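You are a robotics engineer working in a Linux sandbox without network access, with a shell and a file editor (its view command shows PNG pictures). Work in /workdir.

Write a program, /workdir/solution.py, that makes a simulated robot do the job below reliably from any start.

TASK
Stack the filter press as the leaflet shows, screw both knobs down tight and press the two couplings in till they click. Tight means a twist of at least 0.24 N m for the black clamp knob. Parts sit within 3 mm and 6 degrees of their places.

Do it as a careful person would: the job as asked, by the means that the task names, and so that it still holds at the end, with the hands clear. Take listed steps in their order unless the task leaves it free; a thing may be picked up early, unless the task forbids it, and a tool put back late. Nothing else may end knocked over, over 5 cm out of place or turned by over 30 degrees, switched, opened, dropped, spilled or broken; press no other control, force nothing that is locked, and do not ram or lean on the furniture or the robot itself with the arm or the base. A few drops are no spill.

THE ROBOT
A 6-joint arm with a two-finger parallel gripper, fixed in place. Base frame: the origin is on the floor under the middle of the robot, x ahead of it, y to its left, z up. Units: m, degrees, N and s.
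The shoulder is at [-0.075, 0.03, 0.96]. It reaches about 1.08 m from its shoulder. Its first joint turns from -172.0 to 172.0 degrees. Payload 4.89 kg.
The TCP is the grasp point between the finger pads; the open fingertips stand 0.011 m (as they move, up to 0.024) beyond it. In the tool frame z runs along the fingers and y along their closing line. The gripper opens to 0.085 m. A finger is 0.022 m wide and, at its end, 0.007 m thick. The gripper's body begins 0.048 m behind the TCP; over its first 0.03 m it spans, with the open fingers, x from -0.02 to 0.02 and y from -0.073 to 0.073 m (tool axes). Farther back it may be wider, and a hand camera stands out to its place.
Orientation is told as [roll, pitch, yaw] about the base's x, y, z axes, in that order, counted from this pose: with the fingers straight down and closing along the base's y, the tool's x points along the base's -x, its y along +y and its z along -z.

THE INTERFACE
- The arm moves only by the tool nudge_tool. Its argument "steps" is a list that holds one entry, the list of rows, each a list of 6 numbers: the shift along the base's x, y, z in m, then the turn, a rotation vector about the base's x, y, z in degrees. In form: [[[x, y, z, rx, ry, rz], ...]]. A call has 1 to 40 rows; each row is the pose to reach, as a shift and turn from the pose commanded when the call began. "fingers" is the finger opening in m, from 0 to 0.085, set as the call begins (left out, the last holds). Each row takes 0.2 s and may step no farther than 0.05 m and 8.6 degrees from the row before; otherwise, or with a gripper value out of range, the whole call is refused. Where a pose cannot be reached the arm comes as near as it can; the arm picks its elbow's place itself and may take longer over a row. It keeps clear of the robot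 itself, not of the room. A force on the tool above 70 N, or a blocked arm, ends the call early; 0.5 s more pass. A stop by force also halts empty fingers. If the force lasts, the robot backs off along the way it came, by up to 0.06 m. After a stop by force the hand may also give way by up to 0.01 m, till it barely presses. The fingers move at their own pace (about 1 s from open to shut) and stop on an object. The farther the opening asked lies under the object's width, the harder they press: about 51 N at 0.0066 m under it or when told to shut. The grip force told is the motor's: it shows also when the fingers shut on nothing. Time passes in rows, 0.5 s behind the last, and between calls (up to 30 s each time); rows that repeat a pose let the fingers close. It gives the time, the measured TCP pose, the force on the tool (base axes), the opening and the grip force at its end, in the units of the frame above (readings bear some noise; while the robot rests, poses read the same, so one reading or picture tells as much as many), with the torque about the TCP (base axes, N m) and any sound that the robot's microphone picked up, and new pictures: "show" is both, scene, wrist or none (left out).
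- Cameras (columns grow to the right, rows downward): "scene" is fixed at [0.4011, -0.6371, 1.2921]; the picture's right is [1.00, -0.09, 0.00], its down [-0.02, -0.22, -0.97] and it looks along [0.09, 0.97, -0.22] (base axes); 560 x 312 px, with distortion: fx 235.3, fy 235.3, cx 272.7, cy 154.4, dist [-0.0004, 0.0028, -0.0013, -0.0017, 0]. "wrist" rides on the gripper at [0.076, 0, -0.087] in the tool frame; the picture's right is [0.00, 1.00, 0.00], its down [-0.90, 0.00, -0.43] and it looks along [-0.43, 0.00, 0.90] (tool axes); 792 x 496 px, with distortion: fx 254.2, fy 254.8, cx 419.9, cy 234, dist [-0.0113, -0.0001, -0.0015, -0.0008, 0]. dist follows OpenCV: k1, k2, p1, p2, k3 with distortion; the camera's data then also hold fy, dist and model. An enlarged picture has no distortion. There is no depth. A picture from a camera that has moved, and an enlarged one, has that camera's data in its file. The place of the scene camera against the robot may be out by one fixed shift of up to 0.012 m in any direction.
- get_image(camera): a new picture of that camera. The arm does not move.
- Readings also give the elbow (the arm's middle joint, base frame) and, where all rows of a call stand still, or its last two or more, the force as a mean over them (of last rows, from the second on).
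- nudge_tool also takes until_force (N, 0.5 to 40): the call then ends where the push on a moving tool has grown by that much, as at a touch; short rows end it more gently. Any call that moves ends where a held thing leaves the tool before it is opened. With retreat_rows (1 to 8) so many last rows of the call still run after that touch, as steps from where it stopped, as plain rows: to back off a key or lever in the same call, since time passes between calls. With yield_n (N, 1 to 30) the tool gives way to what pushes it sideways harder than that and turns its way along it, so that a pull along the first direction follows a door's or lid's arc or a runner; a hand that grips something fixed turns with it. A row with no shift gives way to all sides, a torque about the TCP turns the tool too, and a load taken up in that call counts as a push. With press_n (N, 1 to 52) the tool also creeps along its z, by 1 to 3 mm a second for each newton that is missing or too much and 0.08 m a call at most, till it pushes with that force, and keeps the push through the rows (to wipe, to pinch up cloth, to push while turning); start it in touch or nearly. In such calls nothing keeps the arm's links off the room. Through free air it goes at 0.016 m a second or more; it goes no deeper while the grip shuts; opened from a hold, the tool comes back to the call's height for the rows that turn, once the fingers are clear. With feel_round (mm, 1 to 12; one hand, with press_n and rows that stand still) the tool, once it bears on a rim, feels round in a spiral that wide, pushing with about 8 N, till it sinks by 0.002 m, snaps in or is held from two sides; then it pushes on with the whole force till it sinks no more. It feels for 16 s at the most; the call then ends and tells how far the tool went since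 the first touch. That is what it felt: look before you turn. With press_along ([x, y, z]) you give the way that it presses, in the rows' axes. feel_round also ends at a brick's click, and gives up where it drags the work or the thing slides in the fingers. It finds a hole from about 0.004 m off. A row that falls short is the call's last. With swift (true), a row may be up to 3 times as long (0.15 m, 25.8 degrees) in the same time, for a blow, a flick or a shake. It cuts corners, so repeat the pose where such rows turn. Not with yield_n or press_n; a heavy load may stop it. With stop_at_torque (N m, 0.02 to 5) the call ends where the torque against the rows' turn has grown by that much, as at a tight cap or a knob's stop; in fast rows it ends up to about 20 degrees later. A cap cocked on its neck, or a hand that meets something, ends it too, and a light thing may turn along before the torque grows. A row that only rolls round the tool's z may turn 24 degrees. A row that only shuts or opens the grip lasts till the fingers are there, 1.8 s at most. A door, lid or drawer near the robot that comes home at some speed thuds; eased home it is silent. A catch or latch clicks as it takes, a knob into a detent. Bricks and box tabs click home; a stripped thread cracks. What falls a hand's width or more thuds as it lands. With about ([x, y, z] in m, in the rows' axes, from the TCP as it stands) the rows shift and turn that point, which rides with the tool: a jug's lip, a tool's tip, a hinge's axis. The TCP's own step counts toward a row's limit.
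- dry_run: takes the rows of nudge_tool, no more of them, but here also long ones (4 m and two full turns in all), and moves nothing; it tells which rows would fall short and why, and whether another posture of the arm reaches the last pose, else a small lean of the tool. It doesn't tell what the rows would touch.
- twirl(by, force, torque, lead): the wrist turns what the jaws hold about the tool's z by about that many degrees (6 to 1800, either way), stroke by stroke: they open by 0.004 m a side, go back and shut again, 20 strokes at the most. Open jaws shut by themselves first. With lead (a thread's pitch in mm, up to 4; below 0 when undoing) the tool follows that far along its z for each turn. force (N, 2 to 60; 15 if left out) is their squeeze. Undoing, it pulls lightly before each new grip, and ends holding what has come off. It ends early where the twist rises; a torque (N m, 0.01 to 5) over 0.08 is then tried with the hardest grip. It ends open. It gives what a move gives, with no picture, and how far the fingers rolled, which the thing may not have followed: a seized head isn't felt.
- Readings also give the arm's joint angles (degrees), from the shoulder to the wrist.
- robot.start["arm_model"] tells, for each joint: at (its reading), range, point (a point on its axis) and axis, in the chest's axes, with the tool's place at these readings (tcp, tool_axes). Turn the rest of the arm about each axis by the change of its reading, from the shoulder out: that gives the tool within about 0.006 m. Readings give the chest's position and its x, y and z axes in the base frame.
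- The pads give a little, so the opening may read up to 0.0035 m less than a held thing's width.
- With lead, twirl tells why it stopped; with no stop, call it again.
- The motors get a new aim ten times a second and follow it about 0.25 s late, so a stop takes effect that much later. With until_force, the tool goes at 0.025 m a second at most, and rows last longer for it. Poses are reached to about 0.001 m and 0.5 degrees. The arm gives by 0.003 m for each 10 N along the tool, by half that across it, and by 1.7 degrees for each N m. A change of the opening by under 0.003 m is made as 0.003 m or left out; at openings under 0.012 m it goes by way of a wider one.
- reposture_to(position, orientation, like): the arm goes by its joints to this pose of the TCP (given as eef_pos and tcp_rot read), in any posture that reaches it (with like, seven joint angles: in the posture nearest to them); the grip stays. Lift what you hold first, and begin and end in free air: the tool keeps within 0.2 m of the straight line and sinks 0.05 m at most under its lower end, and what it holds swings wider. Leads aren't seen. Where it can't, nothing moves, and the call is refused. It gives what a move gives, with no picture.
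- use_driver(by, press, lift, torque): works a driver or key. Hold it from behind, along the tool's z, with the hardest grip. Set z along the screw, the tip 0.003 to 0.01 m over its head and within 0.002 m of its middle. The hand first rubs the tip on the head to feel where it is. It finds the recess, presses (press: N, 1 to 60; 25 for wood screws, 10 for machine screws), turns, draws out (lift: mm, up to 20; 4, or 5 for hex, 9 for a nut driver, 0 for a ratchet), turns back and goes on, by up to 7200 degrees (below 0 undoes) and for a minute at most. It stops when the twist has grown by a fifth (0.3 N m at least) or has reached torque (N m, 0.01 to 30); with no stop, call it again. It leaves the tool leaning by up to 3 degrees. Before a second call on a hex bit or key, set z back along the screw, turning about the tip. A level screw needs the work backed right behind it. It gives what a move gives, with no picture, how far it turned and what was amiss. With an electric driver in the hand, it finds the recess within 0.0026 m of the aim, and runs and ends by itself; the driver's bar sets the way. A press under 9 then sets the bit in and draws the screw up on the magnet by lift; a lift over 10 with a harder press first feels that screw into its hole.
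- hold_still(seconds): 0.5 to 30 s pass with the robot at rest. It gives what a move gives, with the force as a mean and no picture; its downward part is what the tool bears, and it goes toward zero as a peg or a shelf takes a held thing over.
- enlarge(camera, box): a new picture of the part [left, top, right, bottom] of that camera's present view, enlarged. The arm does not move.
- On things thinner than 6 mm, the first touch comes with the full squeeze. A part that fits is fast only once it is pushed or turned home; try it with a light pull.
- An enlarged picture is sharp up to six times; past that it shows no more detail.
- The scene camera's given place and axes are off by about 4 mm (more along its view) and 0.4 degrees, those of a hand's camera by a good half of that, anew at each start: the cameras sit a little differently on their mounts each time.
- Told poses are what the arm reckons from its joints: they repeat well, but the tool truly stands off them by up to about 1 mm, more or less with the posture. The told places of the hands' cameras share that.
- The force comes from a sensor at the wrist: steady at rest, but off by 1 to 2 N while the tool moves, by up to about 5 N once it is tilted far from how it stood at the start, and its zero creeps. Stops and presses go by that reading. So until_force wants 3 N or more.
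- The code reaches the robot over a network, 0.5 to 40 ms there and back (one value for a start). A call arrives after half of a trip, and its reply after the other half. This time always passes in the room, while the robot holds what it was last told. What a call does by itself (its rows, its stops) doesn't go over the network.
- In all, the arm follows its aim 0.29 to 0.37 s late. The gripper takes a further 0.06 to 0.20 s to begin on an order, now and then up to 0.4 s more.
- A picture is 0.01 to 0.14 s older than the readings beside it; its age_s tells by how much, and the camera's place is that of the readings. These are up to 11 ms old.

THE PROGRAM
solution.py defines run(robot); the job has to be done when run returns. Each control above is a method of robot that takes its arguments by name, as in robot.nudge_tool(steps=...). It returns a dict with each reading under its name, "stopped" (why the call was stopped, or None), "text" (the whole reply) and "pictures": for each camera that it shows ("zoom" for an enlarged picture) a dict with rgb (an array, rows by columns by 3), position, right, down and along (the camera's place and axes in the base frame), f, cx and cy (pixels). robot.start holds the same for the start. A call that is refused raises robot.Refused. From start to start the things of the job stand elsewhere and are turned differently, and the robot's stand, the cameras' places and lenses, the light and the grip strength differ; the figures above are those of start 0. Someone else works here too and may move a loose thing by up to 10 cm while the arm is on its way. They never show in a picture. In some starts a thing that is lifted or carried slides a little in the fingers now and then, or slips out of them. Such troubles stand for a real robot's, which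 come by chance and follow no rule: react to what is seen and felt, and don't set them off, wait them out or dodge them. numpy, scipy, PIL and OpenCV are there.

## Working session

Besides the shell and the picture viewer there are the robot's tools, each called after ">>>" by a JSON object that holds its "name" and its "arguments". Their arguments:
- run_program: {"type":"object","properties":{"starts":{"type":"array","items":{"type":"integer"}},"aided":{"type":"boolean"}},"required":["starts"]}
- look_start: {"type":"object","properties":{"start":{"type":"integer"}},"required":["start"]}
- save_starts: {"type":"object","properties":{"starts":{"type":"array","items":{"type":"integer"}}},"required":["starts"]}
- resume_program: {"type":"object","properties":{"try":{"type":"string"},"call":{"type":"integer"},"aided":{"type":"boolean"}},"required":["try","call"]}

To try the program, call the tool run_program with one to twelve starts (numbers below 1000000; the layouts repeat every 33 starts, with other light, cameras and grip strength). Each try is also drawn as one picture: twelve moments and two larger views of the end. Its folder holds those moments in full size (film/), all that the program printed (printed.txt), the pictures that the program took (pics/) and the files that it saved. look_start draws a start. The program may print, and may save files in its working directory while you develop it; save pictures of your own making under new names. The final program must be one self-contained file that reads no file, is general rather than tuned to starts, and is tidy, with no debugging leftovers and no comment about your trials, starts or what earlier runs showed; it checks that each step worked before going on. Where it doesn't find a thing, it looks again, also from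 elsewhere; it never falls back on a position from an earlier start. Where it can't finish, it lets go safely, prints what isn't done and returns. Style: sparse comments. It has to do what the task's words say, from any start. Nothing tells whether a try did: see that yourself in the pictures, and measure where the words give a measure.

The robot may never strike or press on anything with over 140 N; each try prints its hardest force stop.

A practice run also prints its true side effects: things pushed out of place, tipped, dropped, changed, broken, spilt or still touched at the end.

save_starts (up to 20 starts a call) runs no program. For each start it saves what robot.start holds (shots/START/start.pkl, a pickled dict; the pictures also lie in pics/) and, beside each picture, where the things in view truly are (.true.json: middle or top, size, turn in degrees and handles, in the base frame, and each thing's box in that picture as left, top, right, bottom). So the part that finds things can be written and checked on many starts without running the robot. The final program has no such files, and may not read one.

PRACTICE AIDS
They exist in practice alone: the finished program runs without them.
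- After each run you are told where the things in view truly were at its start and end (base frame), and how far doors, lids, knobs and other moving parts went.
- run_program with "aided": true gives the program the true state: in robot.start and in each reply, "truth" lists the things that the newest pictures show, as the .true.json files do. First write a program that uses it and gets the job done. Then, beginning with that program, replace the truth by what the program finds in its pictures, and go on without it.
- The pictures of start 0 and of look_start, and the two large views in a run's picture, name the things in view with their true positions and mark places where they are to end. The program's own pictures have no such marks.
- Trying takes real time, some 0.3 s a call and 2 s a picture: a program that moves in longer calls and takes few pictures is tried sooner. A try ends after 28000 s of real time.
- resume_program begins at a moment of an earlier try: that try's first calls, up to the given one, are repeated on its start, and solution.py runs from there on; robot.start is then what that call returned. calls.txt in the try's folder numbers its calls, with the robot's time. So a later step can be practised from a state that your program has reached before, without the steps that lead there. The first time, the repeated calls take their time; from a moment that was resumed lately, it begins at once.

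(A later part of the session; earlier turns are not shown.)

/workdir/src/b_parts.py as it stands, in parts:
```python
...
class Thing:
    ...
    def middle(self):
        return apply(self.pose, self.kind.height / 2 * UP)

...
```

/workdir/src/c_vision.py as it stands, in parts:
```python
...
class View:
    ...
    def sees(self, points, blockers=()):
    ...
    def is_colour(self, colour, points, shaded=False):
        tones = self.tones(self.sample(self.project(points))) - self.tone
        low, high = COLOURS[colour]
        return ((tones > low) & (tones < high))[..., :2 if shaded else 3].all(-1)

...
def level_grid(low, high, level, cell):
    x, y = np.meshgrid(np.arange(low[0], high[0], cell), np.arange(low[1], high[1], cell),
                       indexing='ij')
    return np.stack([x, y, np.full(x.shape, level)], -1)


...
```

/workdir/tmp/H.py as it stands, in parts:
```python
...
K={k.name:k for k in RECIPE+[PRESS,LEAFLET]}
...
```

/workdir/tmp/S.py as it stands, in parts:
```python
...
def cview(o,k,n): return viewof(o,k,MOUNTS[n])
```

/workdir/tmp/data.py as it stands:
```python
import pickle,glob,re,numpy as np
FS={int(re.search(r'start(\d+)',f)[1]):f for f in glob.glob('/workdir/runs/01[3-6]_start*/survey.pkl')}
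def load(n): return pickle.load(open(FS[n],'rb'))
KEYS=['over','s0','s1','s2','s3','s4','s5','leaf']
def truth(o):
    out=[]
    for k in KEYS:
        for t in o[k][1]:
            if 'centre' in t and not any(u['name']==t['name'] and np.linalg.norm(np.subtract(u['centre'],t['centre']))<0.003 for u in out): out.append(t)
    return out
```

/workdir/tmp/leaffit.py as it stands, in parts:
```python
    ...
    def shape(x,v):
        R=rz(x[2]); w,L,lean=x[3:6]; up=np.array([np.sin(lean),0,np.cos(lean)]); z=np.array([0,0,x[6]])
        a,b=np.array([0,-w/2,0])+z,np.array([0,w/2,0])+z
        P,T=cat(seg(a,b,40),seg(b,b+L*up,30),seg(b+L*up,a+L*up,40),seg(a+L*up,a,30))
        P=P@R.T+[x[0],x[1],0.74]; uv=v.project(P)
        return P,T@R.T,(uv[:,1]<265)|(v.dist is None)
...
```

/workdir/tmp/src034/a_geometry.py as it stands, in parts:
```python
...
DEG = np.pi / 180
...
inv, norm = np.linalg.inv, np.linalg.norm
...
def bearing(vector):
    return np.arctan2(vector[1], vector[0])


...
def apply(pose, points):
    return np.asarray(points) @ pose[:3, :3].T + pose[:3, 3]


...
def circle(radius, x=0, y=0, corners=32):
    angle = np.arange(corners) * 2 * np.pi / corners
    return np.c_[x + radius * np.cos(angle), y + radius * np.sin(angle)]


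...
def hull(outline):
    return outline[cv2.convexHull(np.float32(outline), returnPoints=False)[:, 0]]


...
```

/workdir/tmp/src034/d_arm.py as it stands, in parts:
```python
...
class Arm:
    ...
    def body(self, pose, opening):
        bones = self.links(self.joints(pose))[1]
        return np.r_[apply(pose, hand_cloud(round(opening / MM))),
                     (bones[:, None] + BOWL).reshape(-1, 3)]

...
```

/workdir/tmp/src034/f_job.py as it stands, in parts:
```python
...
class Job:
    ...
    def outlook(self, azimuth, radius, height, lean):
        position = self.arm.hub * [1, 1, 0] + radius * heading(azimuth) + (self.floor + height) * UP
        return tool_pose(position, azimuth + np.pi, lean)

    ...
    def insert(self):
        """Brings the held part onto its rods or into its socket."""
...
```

View /workdir/runs/034_start17/film.png

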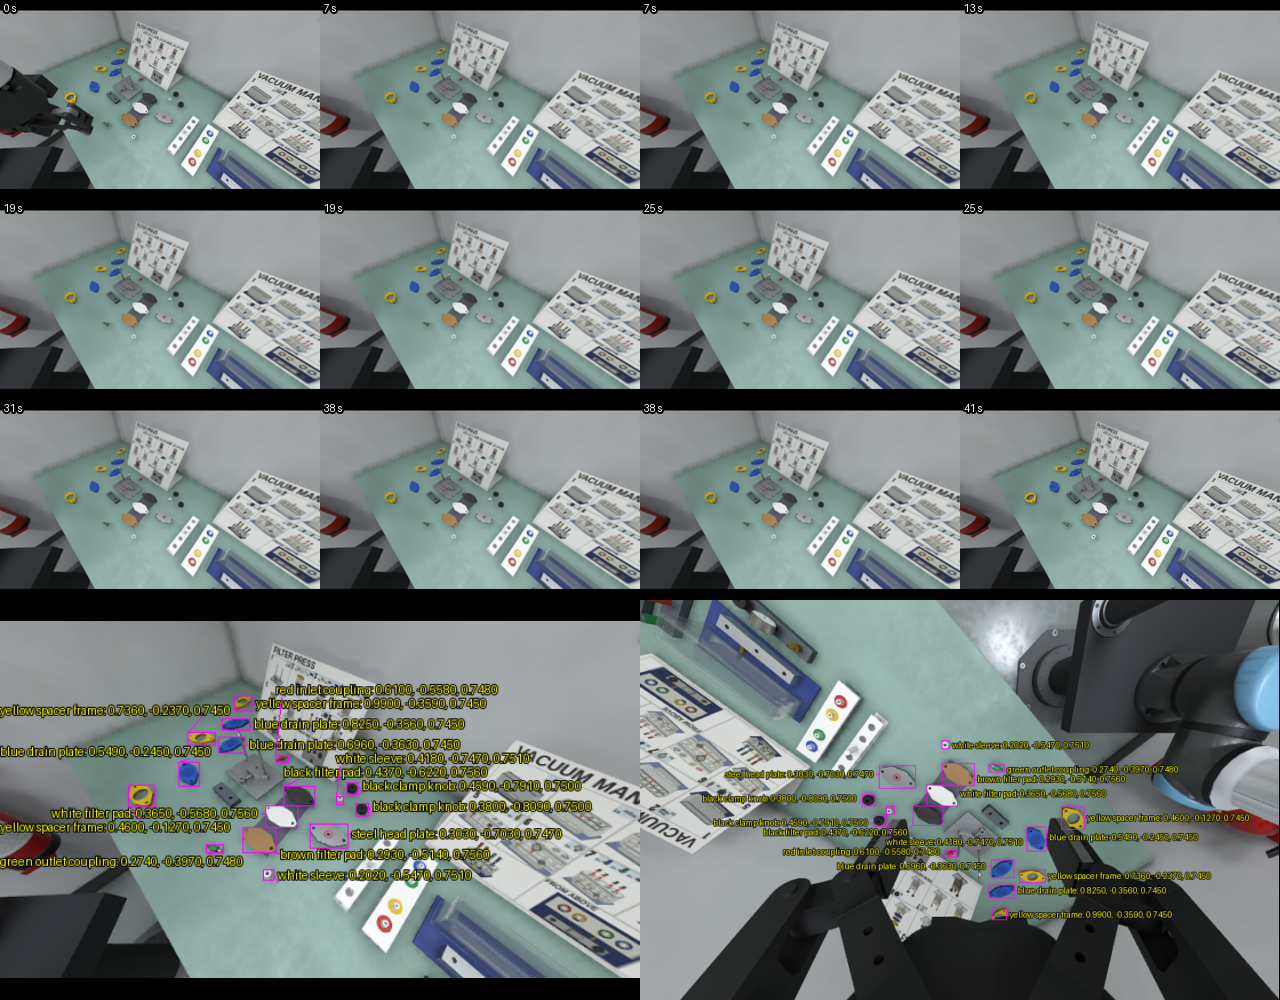

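```bash
cd /workdir && cat tmp/S.py tmp/sv.py | head -50; cat > tmp/t20.py <<'E'
import sys; sys.path.insert(0,'tmp')
from S import *
import pickle,json,glob
np.set_printoptions(precision=2,suppress=True,linewidth=200)
for n in range(33):
    s=pickle.load(open(f'shots/{n}/start.pkl','rb'))
    class R: start=s
    a=Arm(R)
    T={}
    for f in glob.glob(f'shots/{n}/pics/*.true.json')+glob.glob(f'shots/{n}/*.true.json'):
        d=json.load(open(f))
        for u in (d if isinstance(d,list) else d['things']): T[u['name']]=u
    p=T.get('filter press base')
    c=p and np.array(p.get('centre',p.get('middle')))
    print(n,np.round(s['joint angles']).astype(int),np.array(s['eef_pos']),'rot',np.round(s['tcp_rot']).astype(int), p and (c[:2],round(np.degrees(bearing(c-a.hub))),round(norm((c-a.hub)[:2]),2),p.get('yaw')), 'scene',np.array(s['pictures']['scene']['position']))
E
python3 tmp/t20.py
```

```text
import glob,sys,time,pickle
exec(compile(''.join(open(f).read() for f in sorted(glob.glob('/workdir/src/*.py'))),'SRC','exec'))
from data import *
np.set_printoptions(precision=4,suppress=True,linewidth=170)
NAMES={'blue drain plate':BLUE,'yellow spacer frame':YELLOW,'white filter pad':WHITE_PAD,'black filter pad':BLACK_PAD,'brown filter pad':BROWN_PAD,'steel head plate':HEAD,'white sleeve':SLEEVE,'black clamp knob':KNOB,'red inlet coupling':RED,'green outlet coupling':GREEN}
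def toolof(p,rot):
    T=frame(p); T[:3,:3]=Rotation.from_euler('xyz',rot,degrees=True).as_matrix()@np.diag([-1.,1,-1]); return T
def toldof(p): return frame(p['position'],Rotation.from_matrix(np.c_[p['right'],p['down'],p['along']]).as_rotvec())
def viewof(o,k,m=frame()): T=toolof(o[k][2],o[k][3]); return View(o[k][0],T,0.085,inv(T)@toldof(o[k][0])@m)
def overlay(view,things,scale=2,im=None):
    im=cv2.resize(view.image,None,fx=scale,fy=scale,interpolation=cv2.INTER_CUBIC).clip(0,255).astype(np.uint8)
    for t in things:
        P=apply(t.pose,t.kind.solid.edges(apply(inv(t.pose),view.eye))[0]); P=P[view.sees(P)]
        for u in (view.project(P)+.5)*scale-.5: cv2.circle(im,tuple(np.round(u*16).astype(int).tolist()),10,(255,0,255),-1,cv2.LINE_AA,4)
    return im
MOUNTS=pickle.load(open('/workdir/tmp/mounts.pkl','rb'))
def cview(o,k,n): return viewof(o,k,MOUNTS[n])
import sys,os,re; sys.path.insert(0,'/workdir/tmp')
from H import *
def first_survey(run):
    log=open(f'/workdir/runs/{run}/log.txt').read()
    m=re.search(r'calibrate floor ([\d.]+)',log)
    j=state(sorted(glob.glob(f'/workdir/runs/{run}/state*.pkl'))[0])
    names=sorted((f[:-4] for f in os.listdir(f'/workdir/runs/{run}/pics') if f.endswith('wrist.png')),key=lambda s:int(s.split('_')[0]))
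    allp=set(os.listdir(f'/workdir/runs/{run}/pics'))
    zoomed=lambda n: f'{int(n.split("_")[0])+1:03d}_zoom.png' in allp
    for i in range(3,len(names)):
        if not any(zoomed(n) for n in names[i:i+6]) and zoomed(names[i+6]) : break
    return j,[pview(run,n,j.arm.mount) for n in names[i:i+6]],names[:i]
def true_things(n):
    out=[]
    for u in truth(load(n%33)):
        k=NAMES.get(u['name'])
        if k is None: continue
        pose=frame(u['centre'],u['yaw']*DEG*UP)
        if k.form=='coupling': continue
        out.append(Thing(k,pose@frame(-k.height/2*UP)))
    return out
0 [ 77  -6   0 115 109  90  77] [0.02 0.45 1.01] rot [0 0 0] None scene [ 0.4  -0.64  1.29]
1 [-15   1   0 105 105  90 -15] [0.56 0.   1.04] rot [0 0 0] None scene [ 0.22 -0.64  1.45]
2 [-67 -13   0 122 108  90 -67] [ 0.33 -0.29  1.01] rot [0 0 0] None scene [ 0.41 -0.65  1.45]
3 [ 82  18   0  88 106  90  82] [0.01 0.62 1.02] rot [0 0 0] None scene [ 0.06 -0.64  1.29]
4 [ 32  -5   0 108 103  90  32] [0.37 0.35 1.06] rot [0 0 0] None scene [ 0.39 -0.64  1.29]
5 [ 59 -10   0 113 103  90  59] [0.16 0.42 1.05] rot [0 0 0] None scene [0.4  0.65 1.44]
6 [ 14   5   0  99 104  90  14] [0.53 0.26 1.05] rot [0 0 0] None scene [ 0.05 -0.49  1.29]
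7 [-66  10   0 100 110  90 -66] [ 0.4  -0.44  1.01] rot [0 0 0] None scene [ 0.06 -0.5   1.29]
8 [ 38  -6   0 110 104  90  38] [0.32 0.38 1.04] rot [0 0 0] None scene [0.41 0.65 1.44]
9 [ 24  -6   0 104  98  90  24] [0.41 0.3  1.08] rot [0 0 0] None scene [ 0.05 -0.49  1.45]
10 [ -3   0   0 103 103  90  -3] [0.55 0.11 1.05] rot [0 0 0] None scene [0.22 0.64 1.44]
11 [27 10  0 89 99 90 27] [0.5  0.37 1.08] rot [0 0 0] None scene [ 0.4  -0.64  1.45]
12 [71  1  0 96 97 90 71] [0.09 0.52 1.09] rot [0 0 0] None scene [0.05 0.65 1.44]
13 [ 34  14   0  96 110  90  34] [0.46 0.43 0.99] rot [0 0 0] None scene [ 0.4  -0.64  1.45]
14 [ 49  11   0  99 110  90  49] [0.32 0.5  1.  ] rot [0 0 0] None scene [ 0.05 -0.64  1.45]
15 [  9   2   0 106 108  90   9] [0.52 0.21 1.02] rot [0 0 0] None scene [0.05 0.5  1.44]
16 [-15   2   0 111 113  90 -15] [0.56 0.   0.99] rot [0 0 0] None scene [ 0.06 -0.64  1.29]
17 [-97  -6   0 111 105  90 -97] [ 0.14 -0.45  1.04] rot [0 0 0] None scene [ 0.06 -0.65  1.29]
18 [ -4   1   0 104 105  90  -4] [0.55 0.1  1.04] rot [0 0 0] None scene [ 0.06 -0.65  1.29]
19 [-10   1   0 107 108  90 -10] [0.56 0.05 1.02] rot [0 0 0] None scene [ 0.06 -0.64  1.29]
20 [ 68   8   0 104 113  90  68] [0.13 0.54 0.99] rot [0 0 0] None scene [ 0.05 -0.64  1.45]
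21 [ 76   2   0 110 113  90  76] [0.05 0.5  0.99] rot [0 0 0] None scene [ 0.22 -0.49  1.29]
22 [ 17 -14   0 120 106  90  17] [0.38 0.24 1.02] rot [0 0 0] None scene [ 0.39 -0.49  1.29]
23 [58  6  0 91 97 90 58] [0.23 0.52 1.09] rot [0 0 0] None scene [ 0.22 -0.49  1.29]
24 [ -5   0   0 102 103  90  -5] [0.55 0.09 1.06] rot [0 0 0] None scene [0.23 0.5  1.28]
25 [ 19 -15   0 115 100  90  19] [0.37 0.25 1.06] rot [0 0 0] None scene [ 0.4  -0.49  1.29]
26 [ 46  -9   0 118 109  90  46] [0.24 0.38 1.01] rot [0 0 0] None scene [0.22 0.65 1.28]
27 [ 57   5   0 101 106  90  57] [0.22 0.5  1.03] rot [0 0 0] None scene [ 0.06 -0.64  1.45]
28 [ -2   0   0 110 109  90  -2] [0.53 0.12 1.01] rot [0 0 0] None scene [ 0.23 -0.49  1.29]
29 [ 53 -13   0 116 103  90  53] [0.18 0.39 1.04] rot [0 0 0] None scene [ 0.22 -0.64  1.29]
30 [ 48  -8   0 117 109  90  48] [0.23 0.39 1.01] rot [0 0 0] None scene [ 0.22 -0.64  1.45]
31 [ 30  13   0  94 107  90  30] [0.49 0.4  1.01] rot [0 0 0] None scene [ 0.22 -0.49  1.29]
32 [-25   8   0 102 110  90 -25] [ 0.59 -0.1   1.01] rot [0 0 0] None scene [0.22 0.64 1.28]
```

```bash
cd /workdir && cat tmp/H.py tmp/ed.py tmp/t6.py; cat tmp/data.py | head -30; ls runs/034_start18/pics | head -5
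```

```text
import sys; sys.path.insert(0,'/workdir/tmp')
from S import *
K={k.name:k for k in RECIPE+[PRESS,LEAFLET]}
def held(f):
    pic,pose,op,mount,name,before,after,truth=pickle.load(open(f,'rb'))
    return View(pic,pose,op,mount),Thing(K[name],before),Thing(K[name],after),truth
def meas(f):
    pic,pose,op,mount,name,guess,bl,truth,im,told,focal,centre,dist=pickle.load(open(f,'rb'))
    z=View(pic,pose,op,mount); w=copy(z); w.image=np.float32(im); w.told=told; w.focal=focal; w.centre=centre; w.distortion=dist; w.size=np.array(im.shape[1::-1]); w.remount(mount); w.tone=w.bench_tone()
    return z,w,Thing(K[name],guess),[Thing(K[a],b) for a,b in bl],truth
def show(ims,cols=3,w=520):
    ims=[cv2.resize(i,(w,int(w*.626)),interpolation=cv2.INTER_AREA) for i in ims]
    while len(ims)%cols: ims.append(ims[0]*0)
    cv2.imwrite('/workdir/tmp/m.png',np.vstack([np.hstack(ims[i:i+cols]) for i in range(0,len(ims),cols)])[...,::-1])
def meas2(f):
    pic,pose,op,mount,name,guess,bl,truth,im,told,focal,centre,dist=pickle.load(open(f,'rb'))
    z=View(pic,pose,op,mount); w=copy(z); w.image=np.float32(im); w.focal=focal; w.centre=centre; w.distortion=dist; w.size=np.array(im.shape[1::-1]); w.tone=w.bench_tone()
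    return z,w,Thing(K[name],guess),[Thing(K[a],b) for a,b in bl],truth
class R: pass
def state(f):
    d=pickle.load(open(f,'rb')); un=lambda t:t and Thing(K[t[0]],t[1],t[2]); r=R()
    T=d['aim']; rot=Rotation.from_matrix(T[:3,:3]@np.diag([-1.,1,-1])).as_euler('xyz',degrees=True)
    r.start=dict(d['start'],eef_pos=T[:3,3],tcp_rot=rot,opening=0.085,pictures={'wrist':dict(right=[1,0,0],down=[0,1,0],along=[0,0,1],position=[0,0,0])})
    j=Job(r); j.floor=d['floor']; j.arm.mount=d['mount']; j.step=d['step']; j.press=un(d['press']); j.held=un(d['held']); j.leaflets=[un(t) for t in d['leaflets']]; j.loose=[un(t) for t in d['loose']]
    g=j.ground=Ground(np.zeros(3),0); g.low,g.floor,h,*r=d['ground']; g.heights=np.float32(h)[:699,:699]; g.racks=r[0] if r else g.racks; return j
import json
from PIL import Image
def pic(run,name):
    d=json.load(open(f'/workdir/runs/{run}/pics/{name}.json')); d['rgb']=np.array(Image.open(f'/workdir/runs/{run}/pics/{name}.png').convert('RGB')); return d
TOLD=frame((0.076,0,-0.087))@frame(turn=Rotation.from_matrix(np.c_[[0,1,0],[-0.9026,0,-0.4304],[-0.4304,0,0.9026]]).as_rotvec())
def pview(run,name,mount,opening=0.085):
    d=pic(run,name); return View(d,toldof(d)@inv(TOLD),opening,mount)
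def sub(f,a,b,n=1):
    s=open(f).read(); assert s.count(a)>=1,(f,a); assert n==0 or s.count(a)==n,(f,a,s.count(a)); open(f,'w').write(s.replace(a,b))
def between(f,a,b,new):
    s=open(f).read(); i=s.index(a); j=s.index(b,i+1) if b else len(s); open(f,'w').write(s[:i]+new+s[j:])
import sys,os; sys.path.insert(0,'/workdir/tmp')
from H import *
def job(n):
    o=load(n); r=R(); r.start=o['start']; j=Job(r); vs=[cview(o,f's{k}',n) for k in range(6)]
    th=[Thing(K[a],b,c) for a,b,c in pickle.load(open(f'/workdir/tmp/scene{n}.pkl','rb'))]
    for t in th[2:]:
        lift=t.cloud[:,2].min()-0.74; t.pose[2,3]-=lift*(lift<6*MM)
    j.press,j.leaflets,j.loose=th[0],[th[1]],th[2:]; j.ground=Ground(j.press.middle,0.74); j.ground.carve(vs,th,j.arm.hub); j.views=vs
    return j
def tell(j,t,g): return f" {t.kind.name.split()[0]}({np.degrees(np.arccos(-g.pose[2,2]))*np.sign(g.pose[2,0]):.0f},w{g.width*1e3:.0f},c{j.room(t).clearance(j.arm.body(g.pose,g.opening))*1e3:.0f}{'' if g.direct else ',ind'})"
def restage(j,t,g):
    j.loose.remove(t); j.arm.reply=dict(j.arm.reply,opening=g.width); held=t.carried(inv(g.pose)); hover=nudged(g.pose,0.05*UP)
    pose,part=plan_rest(j.arm,j.room(),held,hover); plan_route(j.arm,j.room(),hover,nudged(pose,0.03*UP),g.width,held.cloud); j.loose.append(part); return part
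if __name__=='__main__':
  for n in map(int,sys.argv[1:]):
    if not os.path.exists(f'/workdir/tmp/scene{n}.pkl'): continue
    t0=time.time(); j=job(n); line=''
    for t in [t for t in j.loose if j.fenced_in(t)]:
        g=j.grasp_for(t); line+=' EARLY'+tell(j,t,g); restage(j,t,g)
    for j.step,kind in enumerate(RECIPE):
        try:
            t=j.choose(kind); g=j.grasp_for(t)
            if not g.direct or g.cost>3 or abs(g.pose[2,2])<.99 and kind.form=='plate': line+=tell(j,t,g)
            if not g.direct: t=restage(j,t,g); assert j.grasp_for(t).direct
            j.loose.remove(t)
        except Trouble as e: line+=f' [{e}]'
    print(n,line,'t%.0f'%(time.time()-t0),flush=True)
import pickle,glob,re,numpy as np
FS={int(re.search(r'start(\d+)',f)[1]):f for f in glob.glob('/workdir/runs/01[3-6]_start*/survey.pkl')}
def load(n): return pickle.load(open(FS[n],'rb'))
KEYS=['over','s0','s1','s2','s3','s4','s5','leaf']
def truth(o):
    out=[]
    for k in KEYS:
        for t in o[k][1]:
            if 'centre' in t and not any(u['name']==t['name'] and np.linalg.norm(np.subtract(u['centre'],t['centre']))<0.003 for u in out): out.append(t)
    return out
000_scene.json
000_scene.png
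000_wrist.json
000_wrist.png
006_wrist.json
```

```bash
cd /workdir && export OMP_NUM_THREADS=1 && cat > tmp/t21.py <<'E'
import sys,os; sys.path.insert(0,'/workdir/tmp')
from H import *
def outline(views,centre,floor,hub):
    grid=level_grid(centre-0.9,centre+0.9,floor,0.01)
    bench=np.any([v.sees(grid)&v.is_colour('bench',grid) for v in views],0)
    bench=ndimage.binary_opening(bench,iterations=2)
    return grid,bench,hull(np.r_[grid[bench][:,:2],circle(0.3,*hub[:2])])
ims=[]
for n in range(33):
    o=load(n); r=R(); r.start=o['start']; j=Job(r)
    th=[Thing(K[a],b,c) for a,b,c in pickle.load(open(f'/workdir/tmp/scene{n}.pkl','rb'))]
    press=th[0]; out=[]
    im=np.zeros((180,180,3),np.uint8)
    for keys,col in ((['over'],(255,0,0)),([f's{k}' for k in range(6)],(0,255,255))):
        vs=[cview(o,k,n) for k in keys]
        g,b,h=outline(vs,press.middle,0.74,j.arm.hub); 
        if keys==['over']: im[:b.shape[0],:b.shape[1]][b[:180,:180]]=(60,120,60)
        cv2.polylines(im,[np.int32((h-press.middle[:2]+0.9)[:,::-1]/0.01)],True,col)
        L=apply(inv(press.pose),np.c_[h,np.zeros(len(h))]); 
        az=bearing(press.middle-j.arm.hub); m=[]
        for turn,radius in ((36,0.52),(34,0.76),(-33,0.52),(-31,0.76)):
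            P=j.arm.body(j.outlook(az+turn*DEG,radius,0.36,0),0.085)[::20,:2]
            m.append(min(cv2.pointPolygonTest(np.float32(h),tuple(map(float,p)),True) for p in P))
        out.append(f'ymax {L[:,1].max():.2f} xmax {L[:,0].max():.2f} margins {np.round(m,2)}')
    for t in th[2:]: cv2.circle(im,tuple(np.int32((t.middle[:2]-press.middle[:2]+0.9)[::-1]/0.01).tolist()),1,(255,255,255))
    ims.append(im); print(n,'az %.0f r %.2f'%(az/DEG,norm((press.middle-j.arm.hub)[:2])),*out)
ims+=[ims[0]*0]*2
cv2.imwrite('tmp/m.png',np.vstack([np.hstack(ims[i:i+7]) for i in range(0,35,7)])[...,::-1])
E
python3 tmp/t21.py
```

```text
Traceback (most recent call last):
  File "/workdir/tmp/t21.py", line 11, in <module>
    th=[Thing(K[a],b,c) for a,b,c in pickle.load(open(f'/workdir/tmp/scene{n}.pkl','rb'))]
                                                 ~~~~^^^^^^^^^^^^^^^^^^^^^^^^^^^^^^^^^^^
FileNotFoundError: [Errno 2] No such file or directory: '/workdir/tmp/scene0.pkl'
```

View /workdir/tmp/m.png

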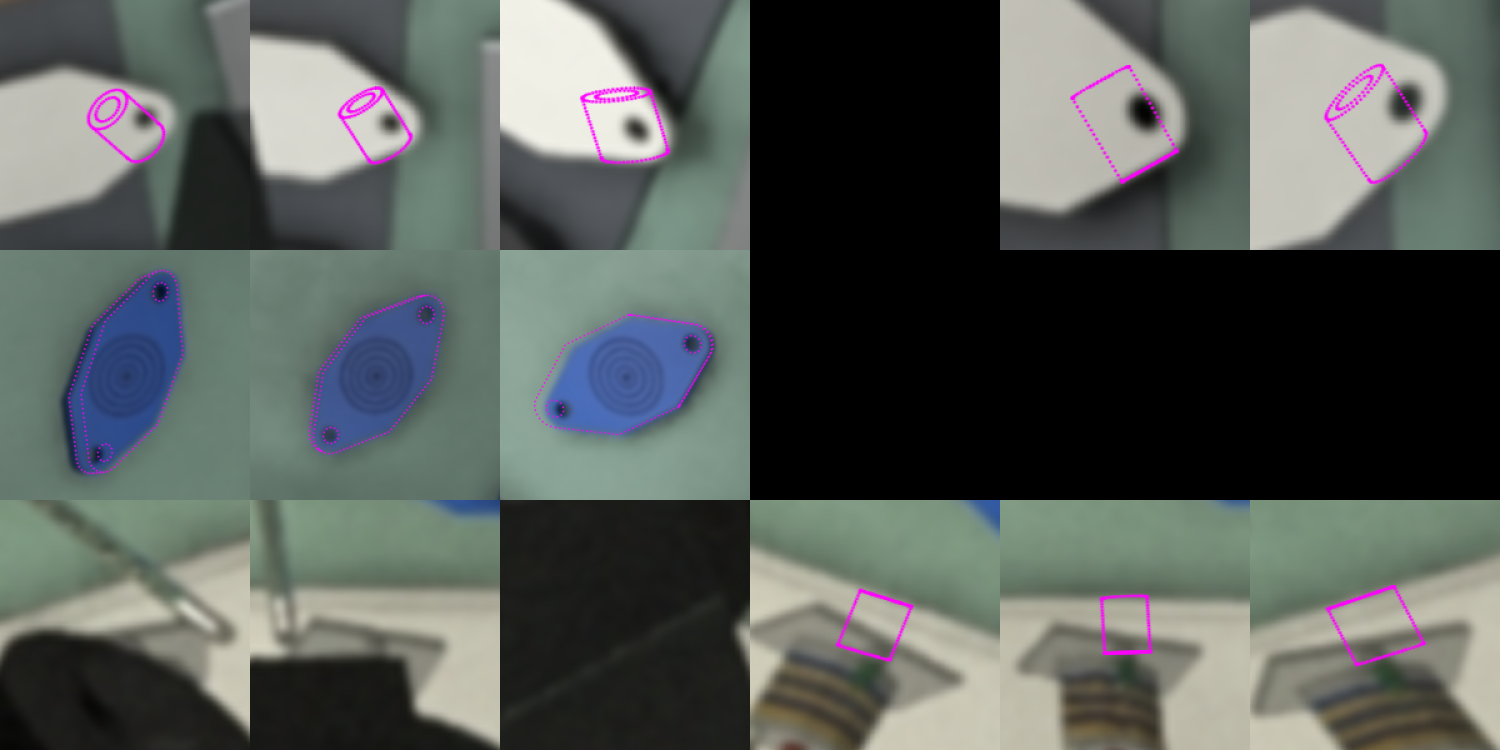

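```bash
cd /workdir && export OMP_NUM_THREADS=1 && sed -i "s|^    o=load(n); r=R()|    if not os.path.exists(f'/workdir/tmp/scene{n}.pkl'): continue\n    o=load(n); r=R()|; s|ims+=\[ims\[0\]\*0\]\*2|ims+=[ims[0]*0]*(35-len(ims))|" tmp/t21.py && python3 tmp/t21.py
```

```text
1 az 48 r 0.73 ymax 0.37 xmax 0.37 margins [-0.06 -0.16  0.26  0.33] ymax 0.59 xmax 0.37 margins [0.22 0.1  0.26 0.33]
2 az -14 r 0.68 ymax 0.60 xmax 0.37 margins [0.16 0.1  0.08 0.04] ymax 0.60 xmax 0.37 margins [0.16 0.1  0.25 0.31]
3 az 47 r 0.83 ymax 0.38 xmax 0.37 margins [-0.05 -0.16  0.23  0.29] ymax 0.60 xmax 0.37 margins [0.17 0.1  0.23 0.29]
4 az 44 r 0.78 ymax 0.43 xmax 0.37 margins [-0.02 -0.11  0.24  0.3 ] ymax 0.59 xmax 0.37 margins [0.2  0.09 0.24 0.3 ]
5 az 40 r 0.83 ymax 0.47 xmax 0.38 margins [-0.   -0.08  0.21  0.27] ymax 0.60 xmax 0.37 margins [0.17 0.08 0.21 0.27]
6 az 47 r 0.78 ymax 0.38 xmax 0.37 margins [-0.05 -0.16  0.25  0.31] ymax 0.59 xmax 0.37 margins [0.19 0.1  0.25 0.31]
7 az -9 r 0.67 ymax 0.60 xmax 0.37 margins [0.17 0.09 0.11 0.09] ymax 0.60 xmax 0.37 margins [0.17 0.09 0.27 0.33]
8 az 36 r 0.79 ymax 0.52 xmax 0.37 margins [ 0.03 -0.03  0.22  0.27] ymax 0.59 xmax 0.37 margins [0.16 0.07 0.22 0.27]
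9 az 44 r 0.78 ymax 0.42 xmax 0.37 margins [-0.02 -0.11  0.24  0.3 ] ymax 0.59 xmax 0.38 margins [0.19 0.09 0.24 0.3 ]
10 az 40 r 0.73 ymax 0.47 xmax 0.37 margins [ 0.01 -0.06  0.24  0.3 ] ymax 0.59 xmax 0.37 margins [0.18 0.08 0.24 0.3 ]
11 az 44 r 0.73 ymax 0.42 xmax 0.37 margins [-0.02 -0.11  0.26  0.32] ymax 0.59 xmax 0.37 margins [0.21 0.09 0.26 0.32]
12 az 48 r 0.73 ymax 0.37 xmax 0.37 margins [-0.05 -0.16  0.26  0.33] ymax 0.59 xmax 0.37 margins [0.22 0.1  0.26 0.33]
13 az 48 r 0.73 ymax 0.36 xmax 0.37 margins [-0.06 -0.16  0.26  0.33] ymax 0.59 xmax 0.37 margins [0.22 0.1  0.26 0.33]
14 az 51 r 0.79 ymax 0.32 xmax 0.37 margins [-0.08 -0.2   0.26  0.32] ymax 0.60 xmax 0.37 margins [0.19 0.12 0.26 0.32]
15 az 39 r 0.68 ymax 0.47 xmax 0.37 margins [ 0.01 -0.06  0.26  0.32] ymax 0.59 xmax 0.37 margins [0.19 0.09 0.26 0.32]
16 az 36 r 0.74 ymax 0.52 xmax 0.37 margins [ 0.04 -0.02  0.23  0.29] ymax 0.59 xmax 0.37 margins [0.16 0.08 0.23 0.29]
17 az -45 r 0.68 ymax 0.60 xmax 0.37 margins [ 0.22  0.1  -0.13 -0.27] ymax 0.60 xmax 0.38 margins [0.21 0.09 0.27 0.34]
18 az -9 r 0.67 ymax 0.60 xmax 0.37 margins [0.18 0.1  0.1  0.09] ymax 0.60 xmax 0.37 margins [0.18 0.1  0.27 0.33]
19 az -8 r 0.82 ymax 0.60 xmax 0.37 margins [0.16 0.08 0.11 0.1 ] ymax 0.60 xmax 0.37 margins [0.16 0.08 0.23 0.29]
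20 az 40 r 0.78 ymax 0.48 xmax 0.37 margins [ 0.   -0.07  0.23  0.29] ymax 0.59 xmax 0.37 margins [0.18 0.08 0.23 0.29]
21 az 47 r 0.83 ymax 0.38 xmax 0.38 margins [-0.05 -0.15  0.23  0.29] ymax 0.60 xmax 0.37 margins [0.17 0.11 0.23 0.29]
22 az 40 r 0.73 ymax 0.46 xmax 0.37 margins [ 0.   -0.07  0.24  0.3 ] ymax 0.59 xmax 0.37 margins [0.18 0.08 0.24 0.3 ]
23 az 52 r 0.69 ymax 0.30 xmax 0.38 margins [-0.09 -0.21  0.28  0.3 ] ymax 0.59 xmax 0.38 margins [0.23 0.11 0.28 0.3 ]
24 az 44 r 0.73 ymax 0.42 xmax 0.37 margins [-0.03 -0.12  0.26  0.32] ymax 0.59 xmax 0.37 margins [0.21 0.09 0.26 0.32]
25 az 40 r 0.78 ymax 0.47 xmax 0.37 margins [ 0.01 -0.07  0.23  0.29] ymax 0.59 xmax 0.37 margins [0.18 0.08 0.23 0.29]
26 az 47 r 0.78 ymax 0.37 xmax 0.37 margins [-0.05 -0.16  0.25  0.31] ymax 0.59 xmax 0.37 margins [0.2  0.1  0.25 0.31]
27 az 44 r 0.78 ymax 0.42 xmax 0.37 margins [-0.02 -0.11  0.24  0.3 ] ymax 0.59 xmax 0.37 margins [0.19 0.09 0.24 0.3 ]
28 az 39 r 0.68 ymax 0.45 xmax 0.37 margins [ 0.   -0.07  0.26  0.32] ymax 0.59 xmax 0.37 margins [0.19 0.09 0.26 0.32]
29 az 48 r 0.73 ymax 0.35 xmax 0.37 margins [-0.06 -0.17  0.26  0.33] ymax 0.59 xmax 0.37 margins [0.22 0.1  0.26 0.33]
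30 az 44 r 0.68 ymax 0.42 xmax 0.37 margins [-0.02 -0.11  0.27  0.33] ymax 0.59 xmax 0.37 margins [0.21 0.09 0.27 0.33]
31 az 47 r 0.78 ymax 0.37 xmax 0.37 margins [-0.05 -0.15  0.25  0.31] ymax 0.59 xmax 0.37 margins [0.19 0.1  0.25 0.31]
32 az 35 r 0.69 ymax 0.52 xmax 0.37 margins [ 0.04 -0.01  0.24  0.3 ] ymax 0.59 xmax 0.37 margins [0.17 0.09 0.24 0.3 ]
```

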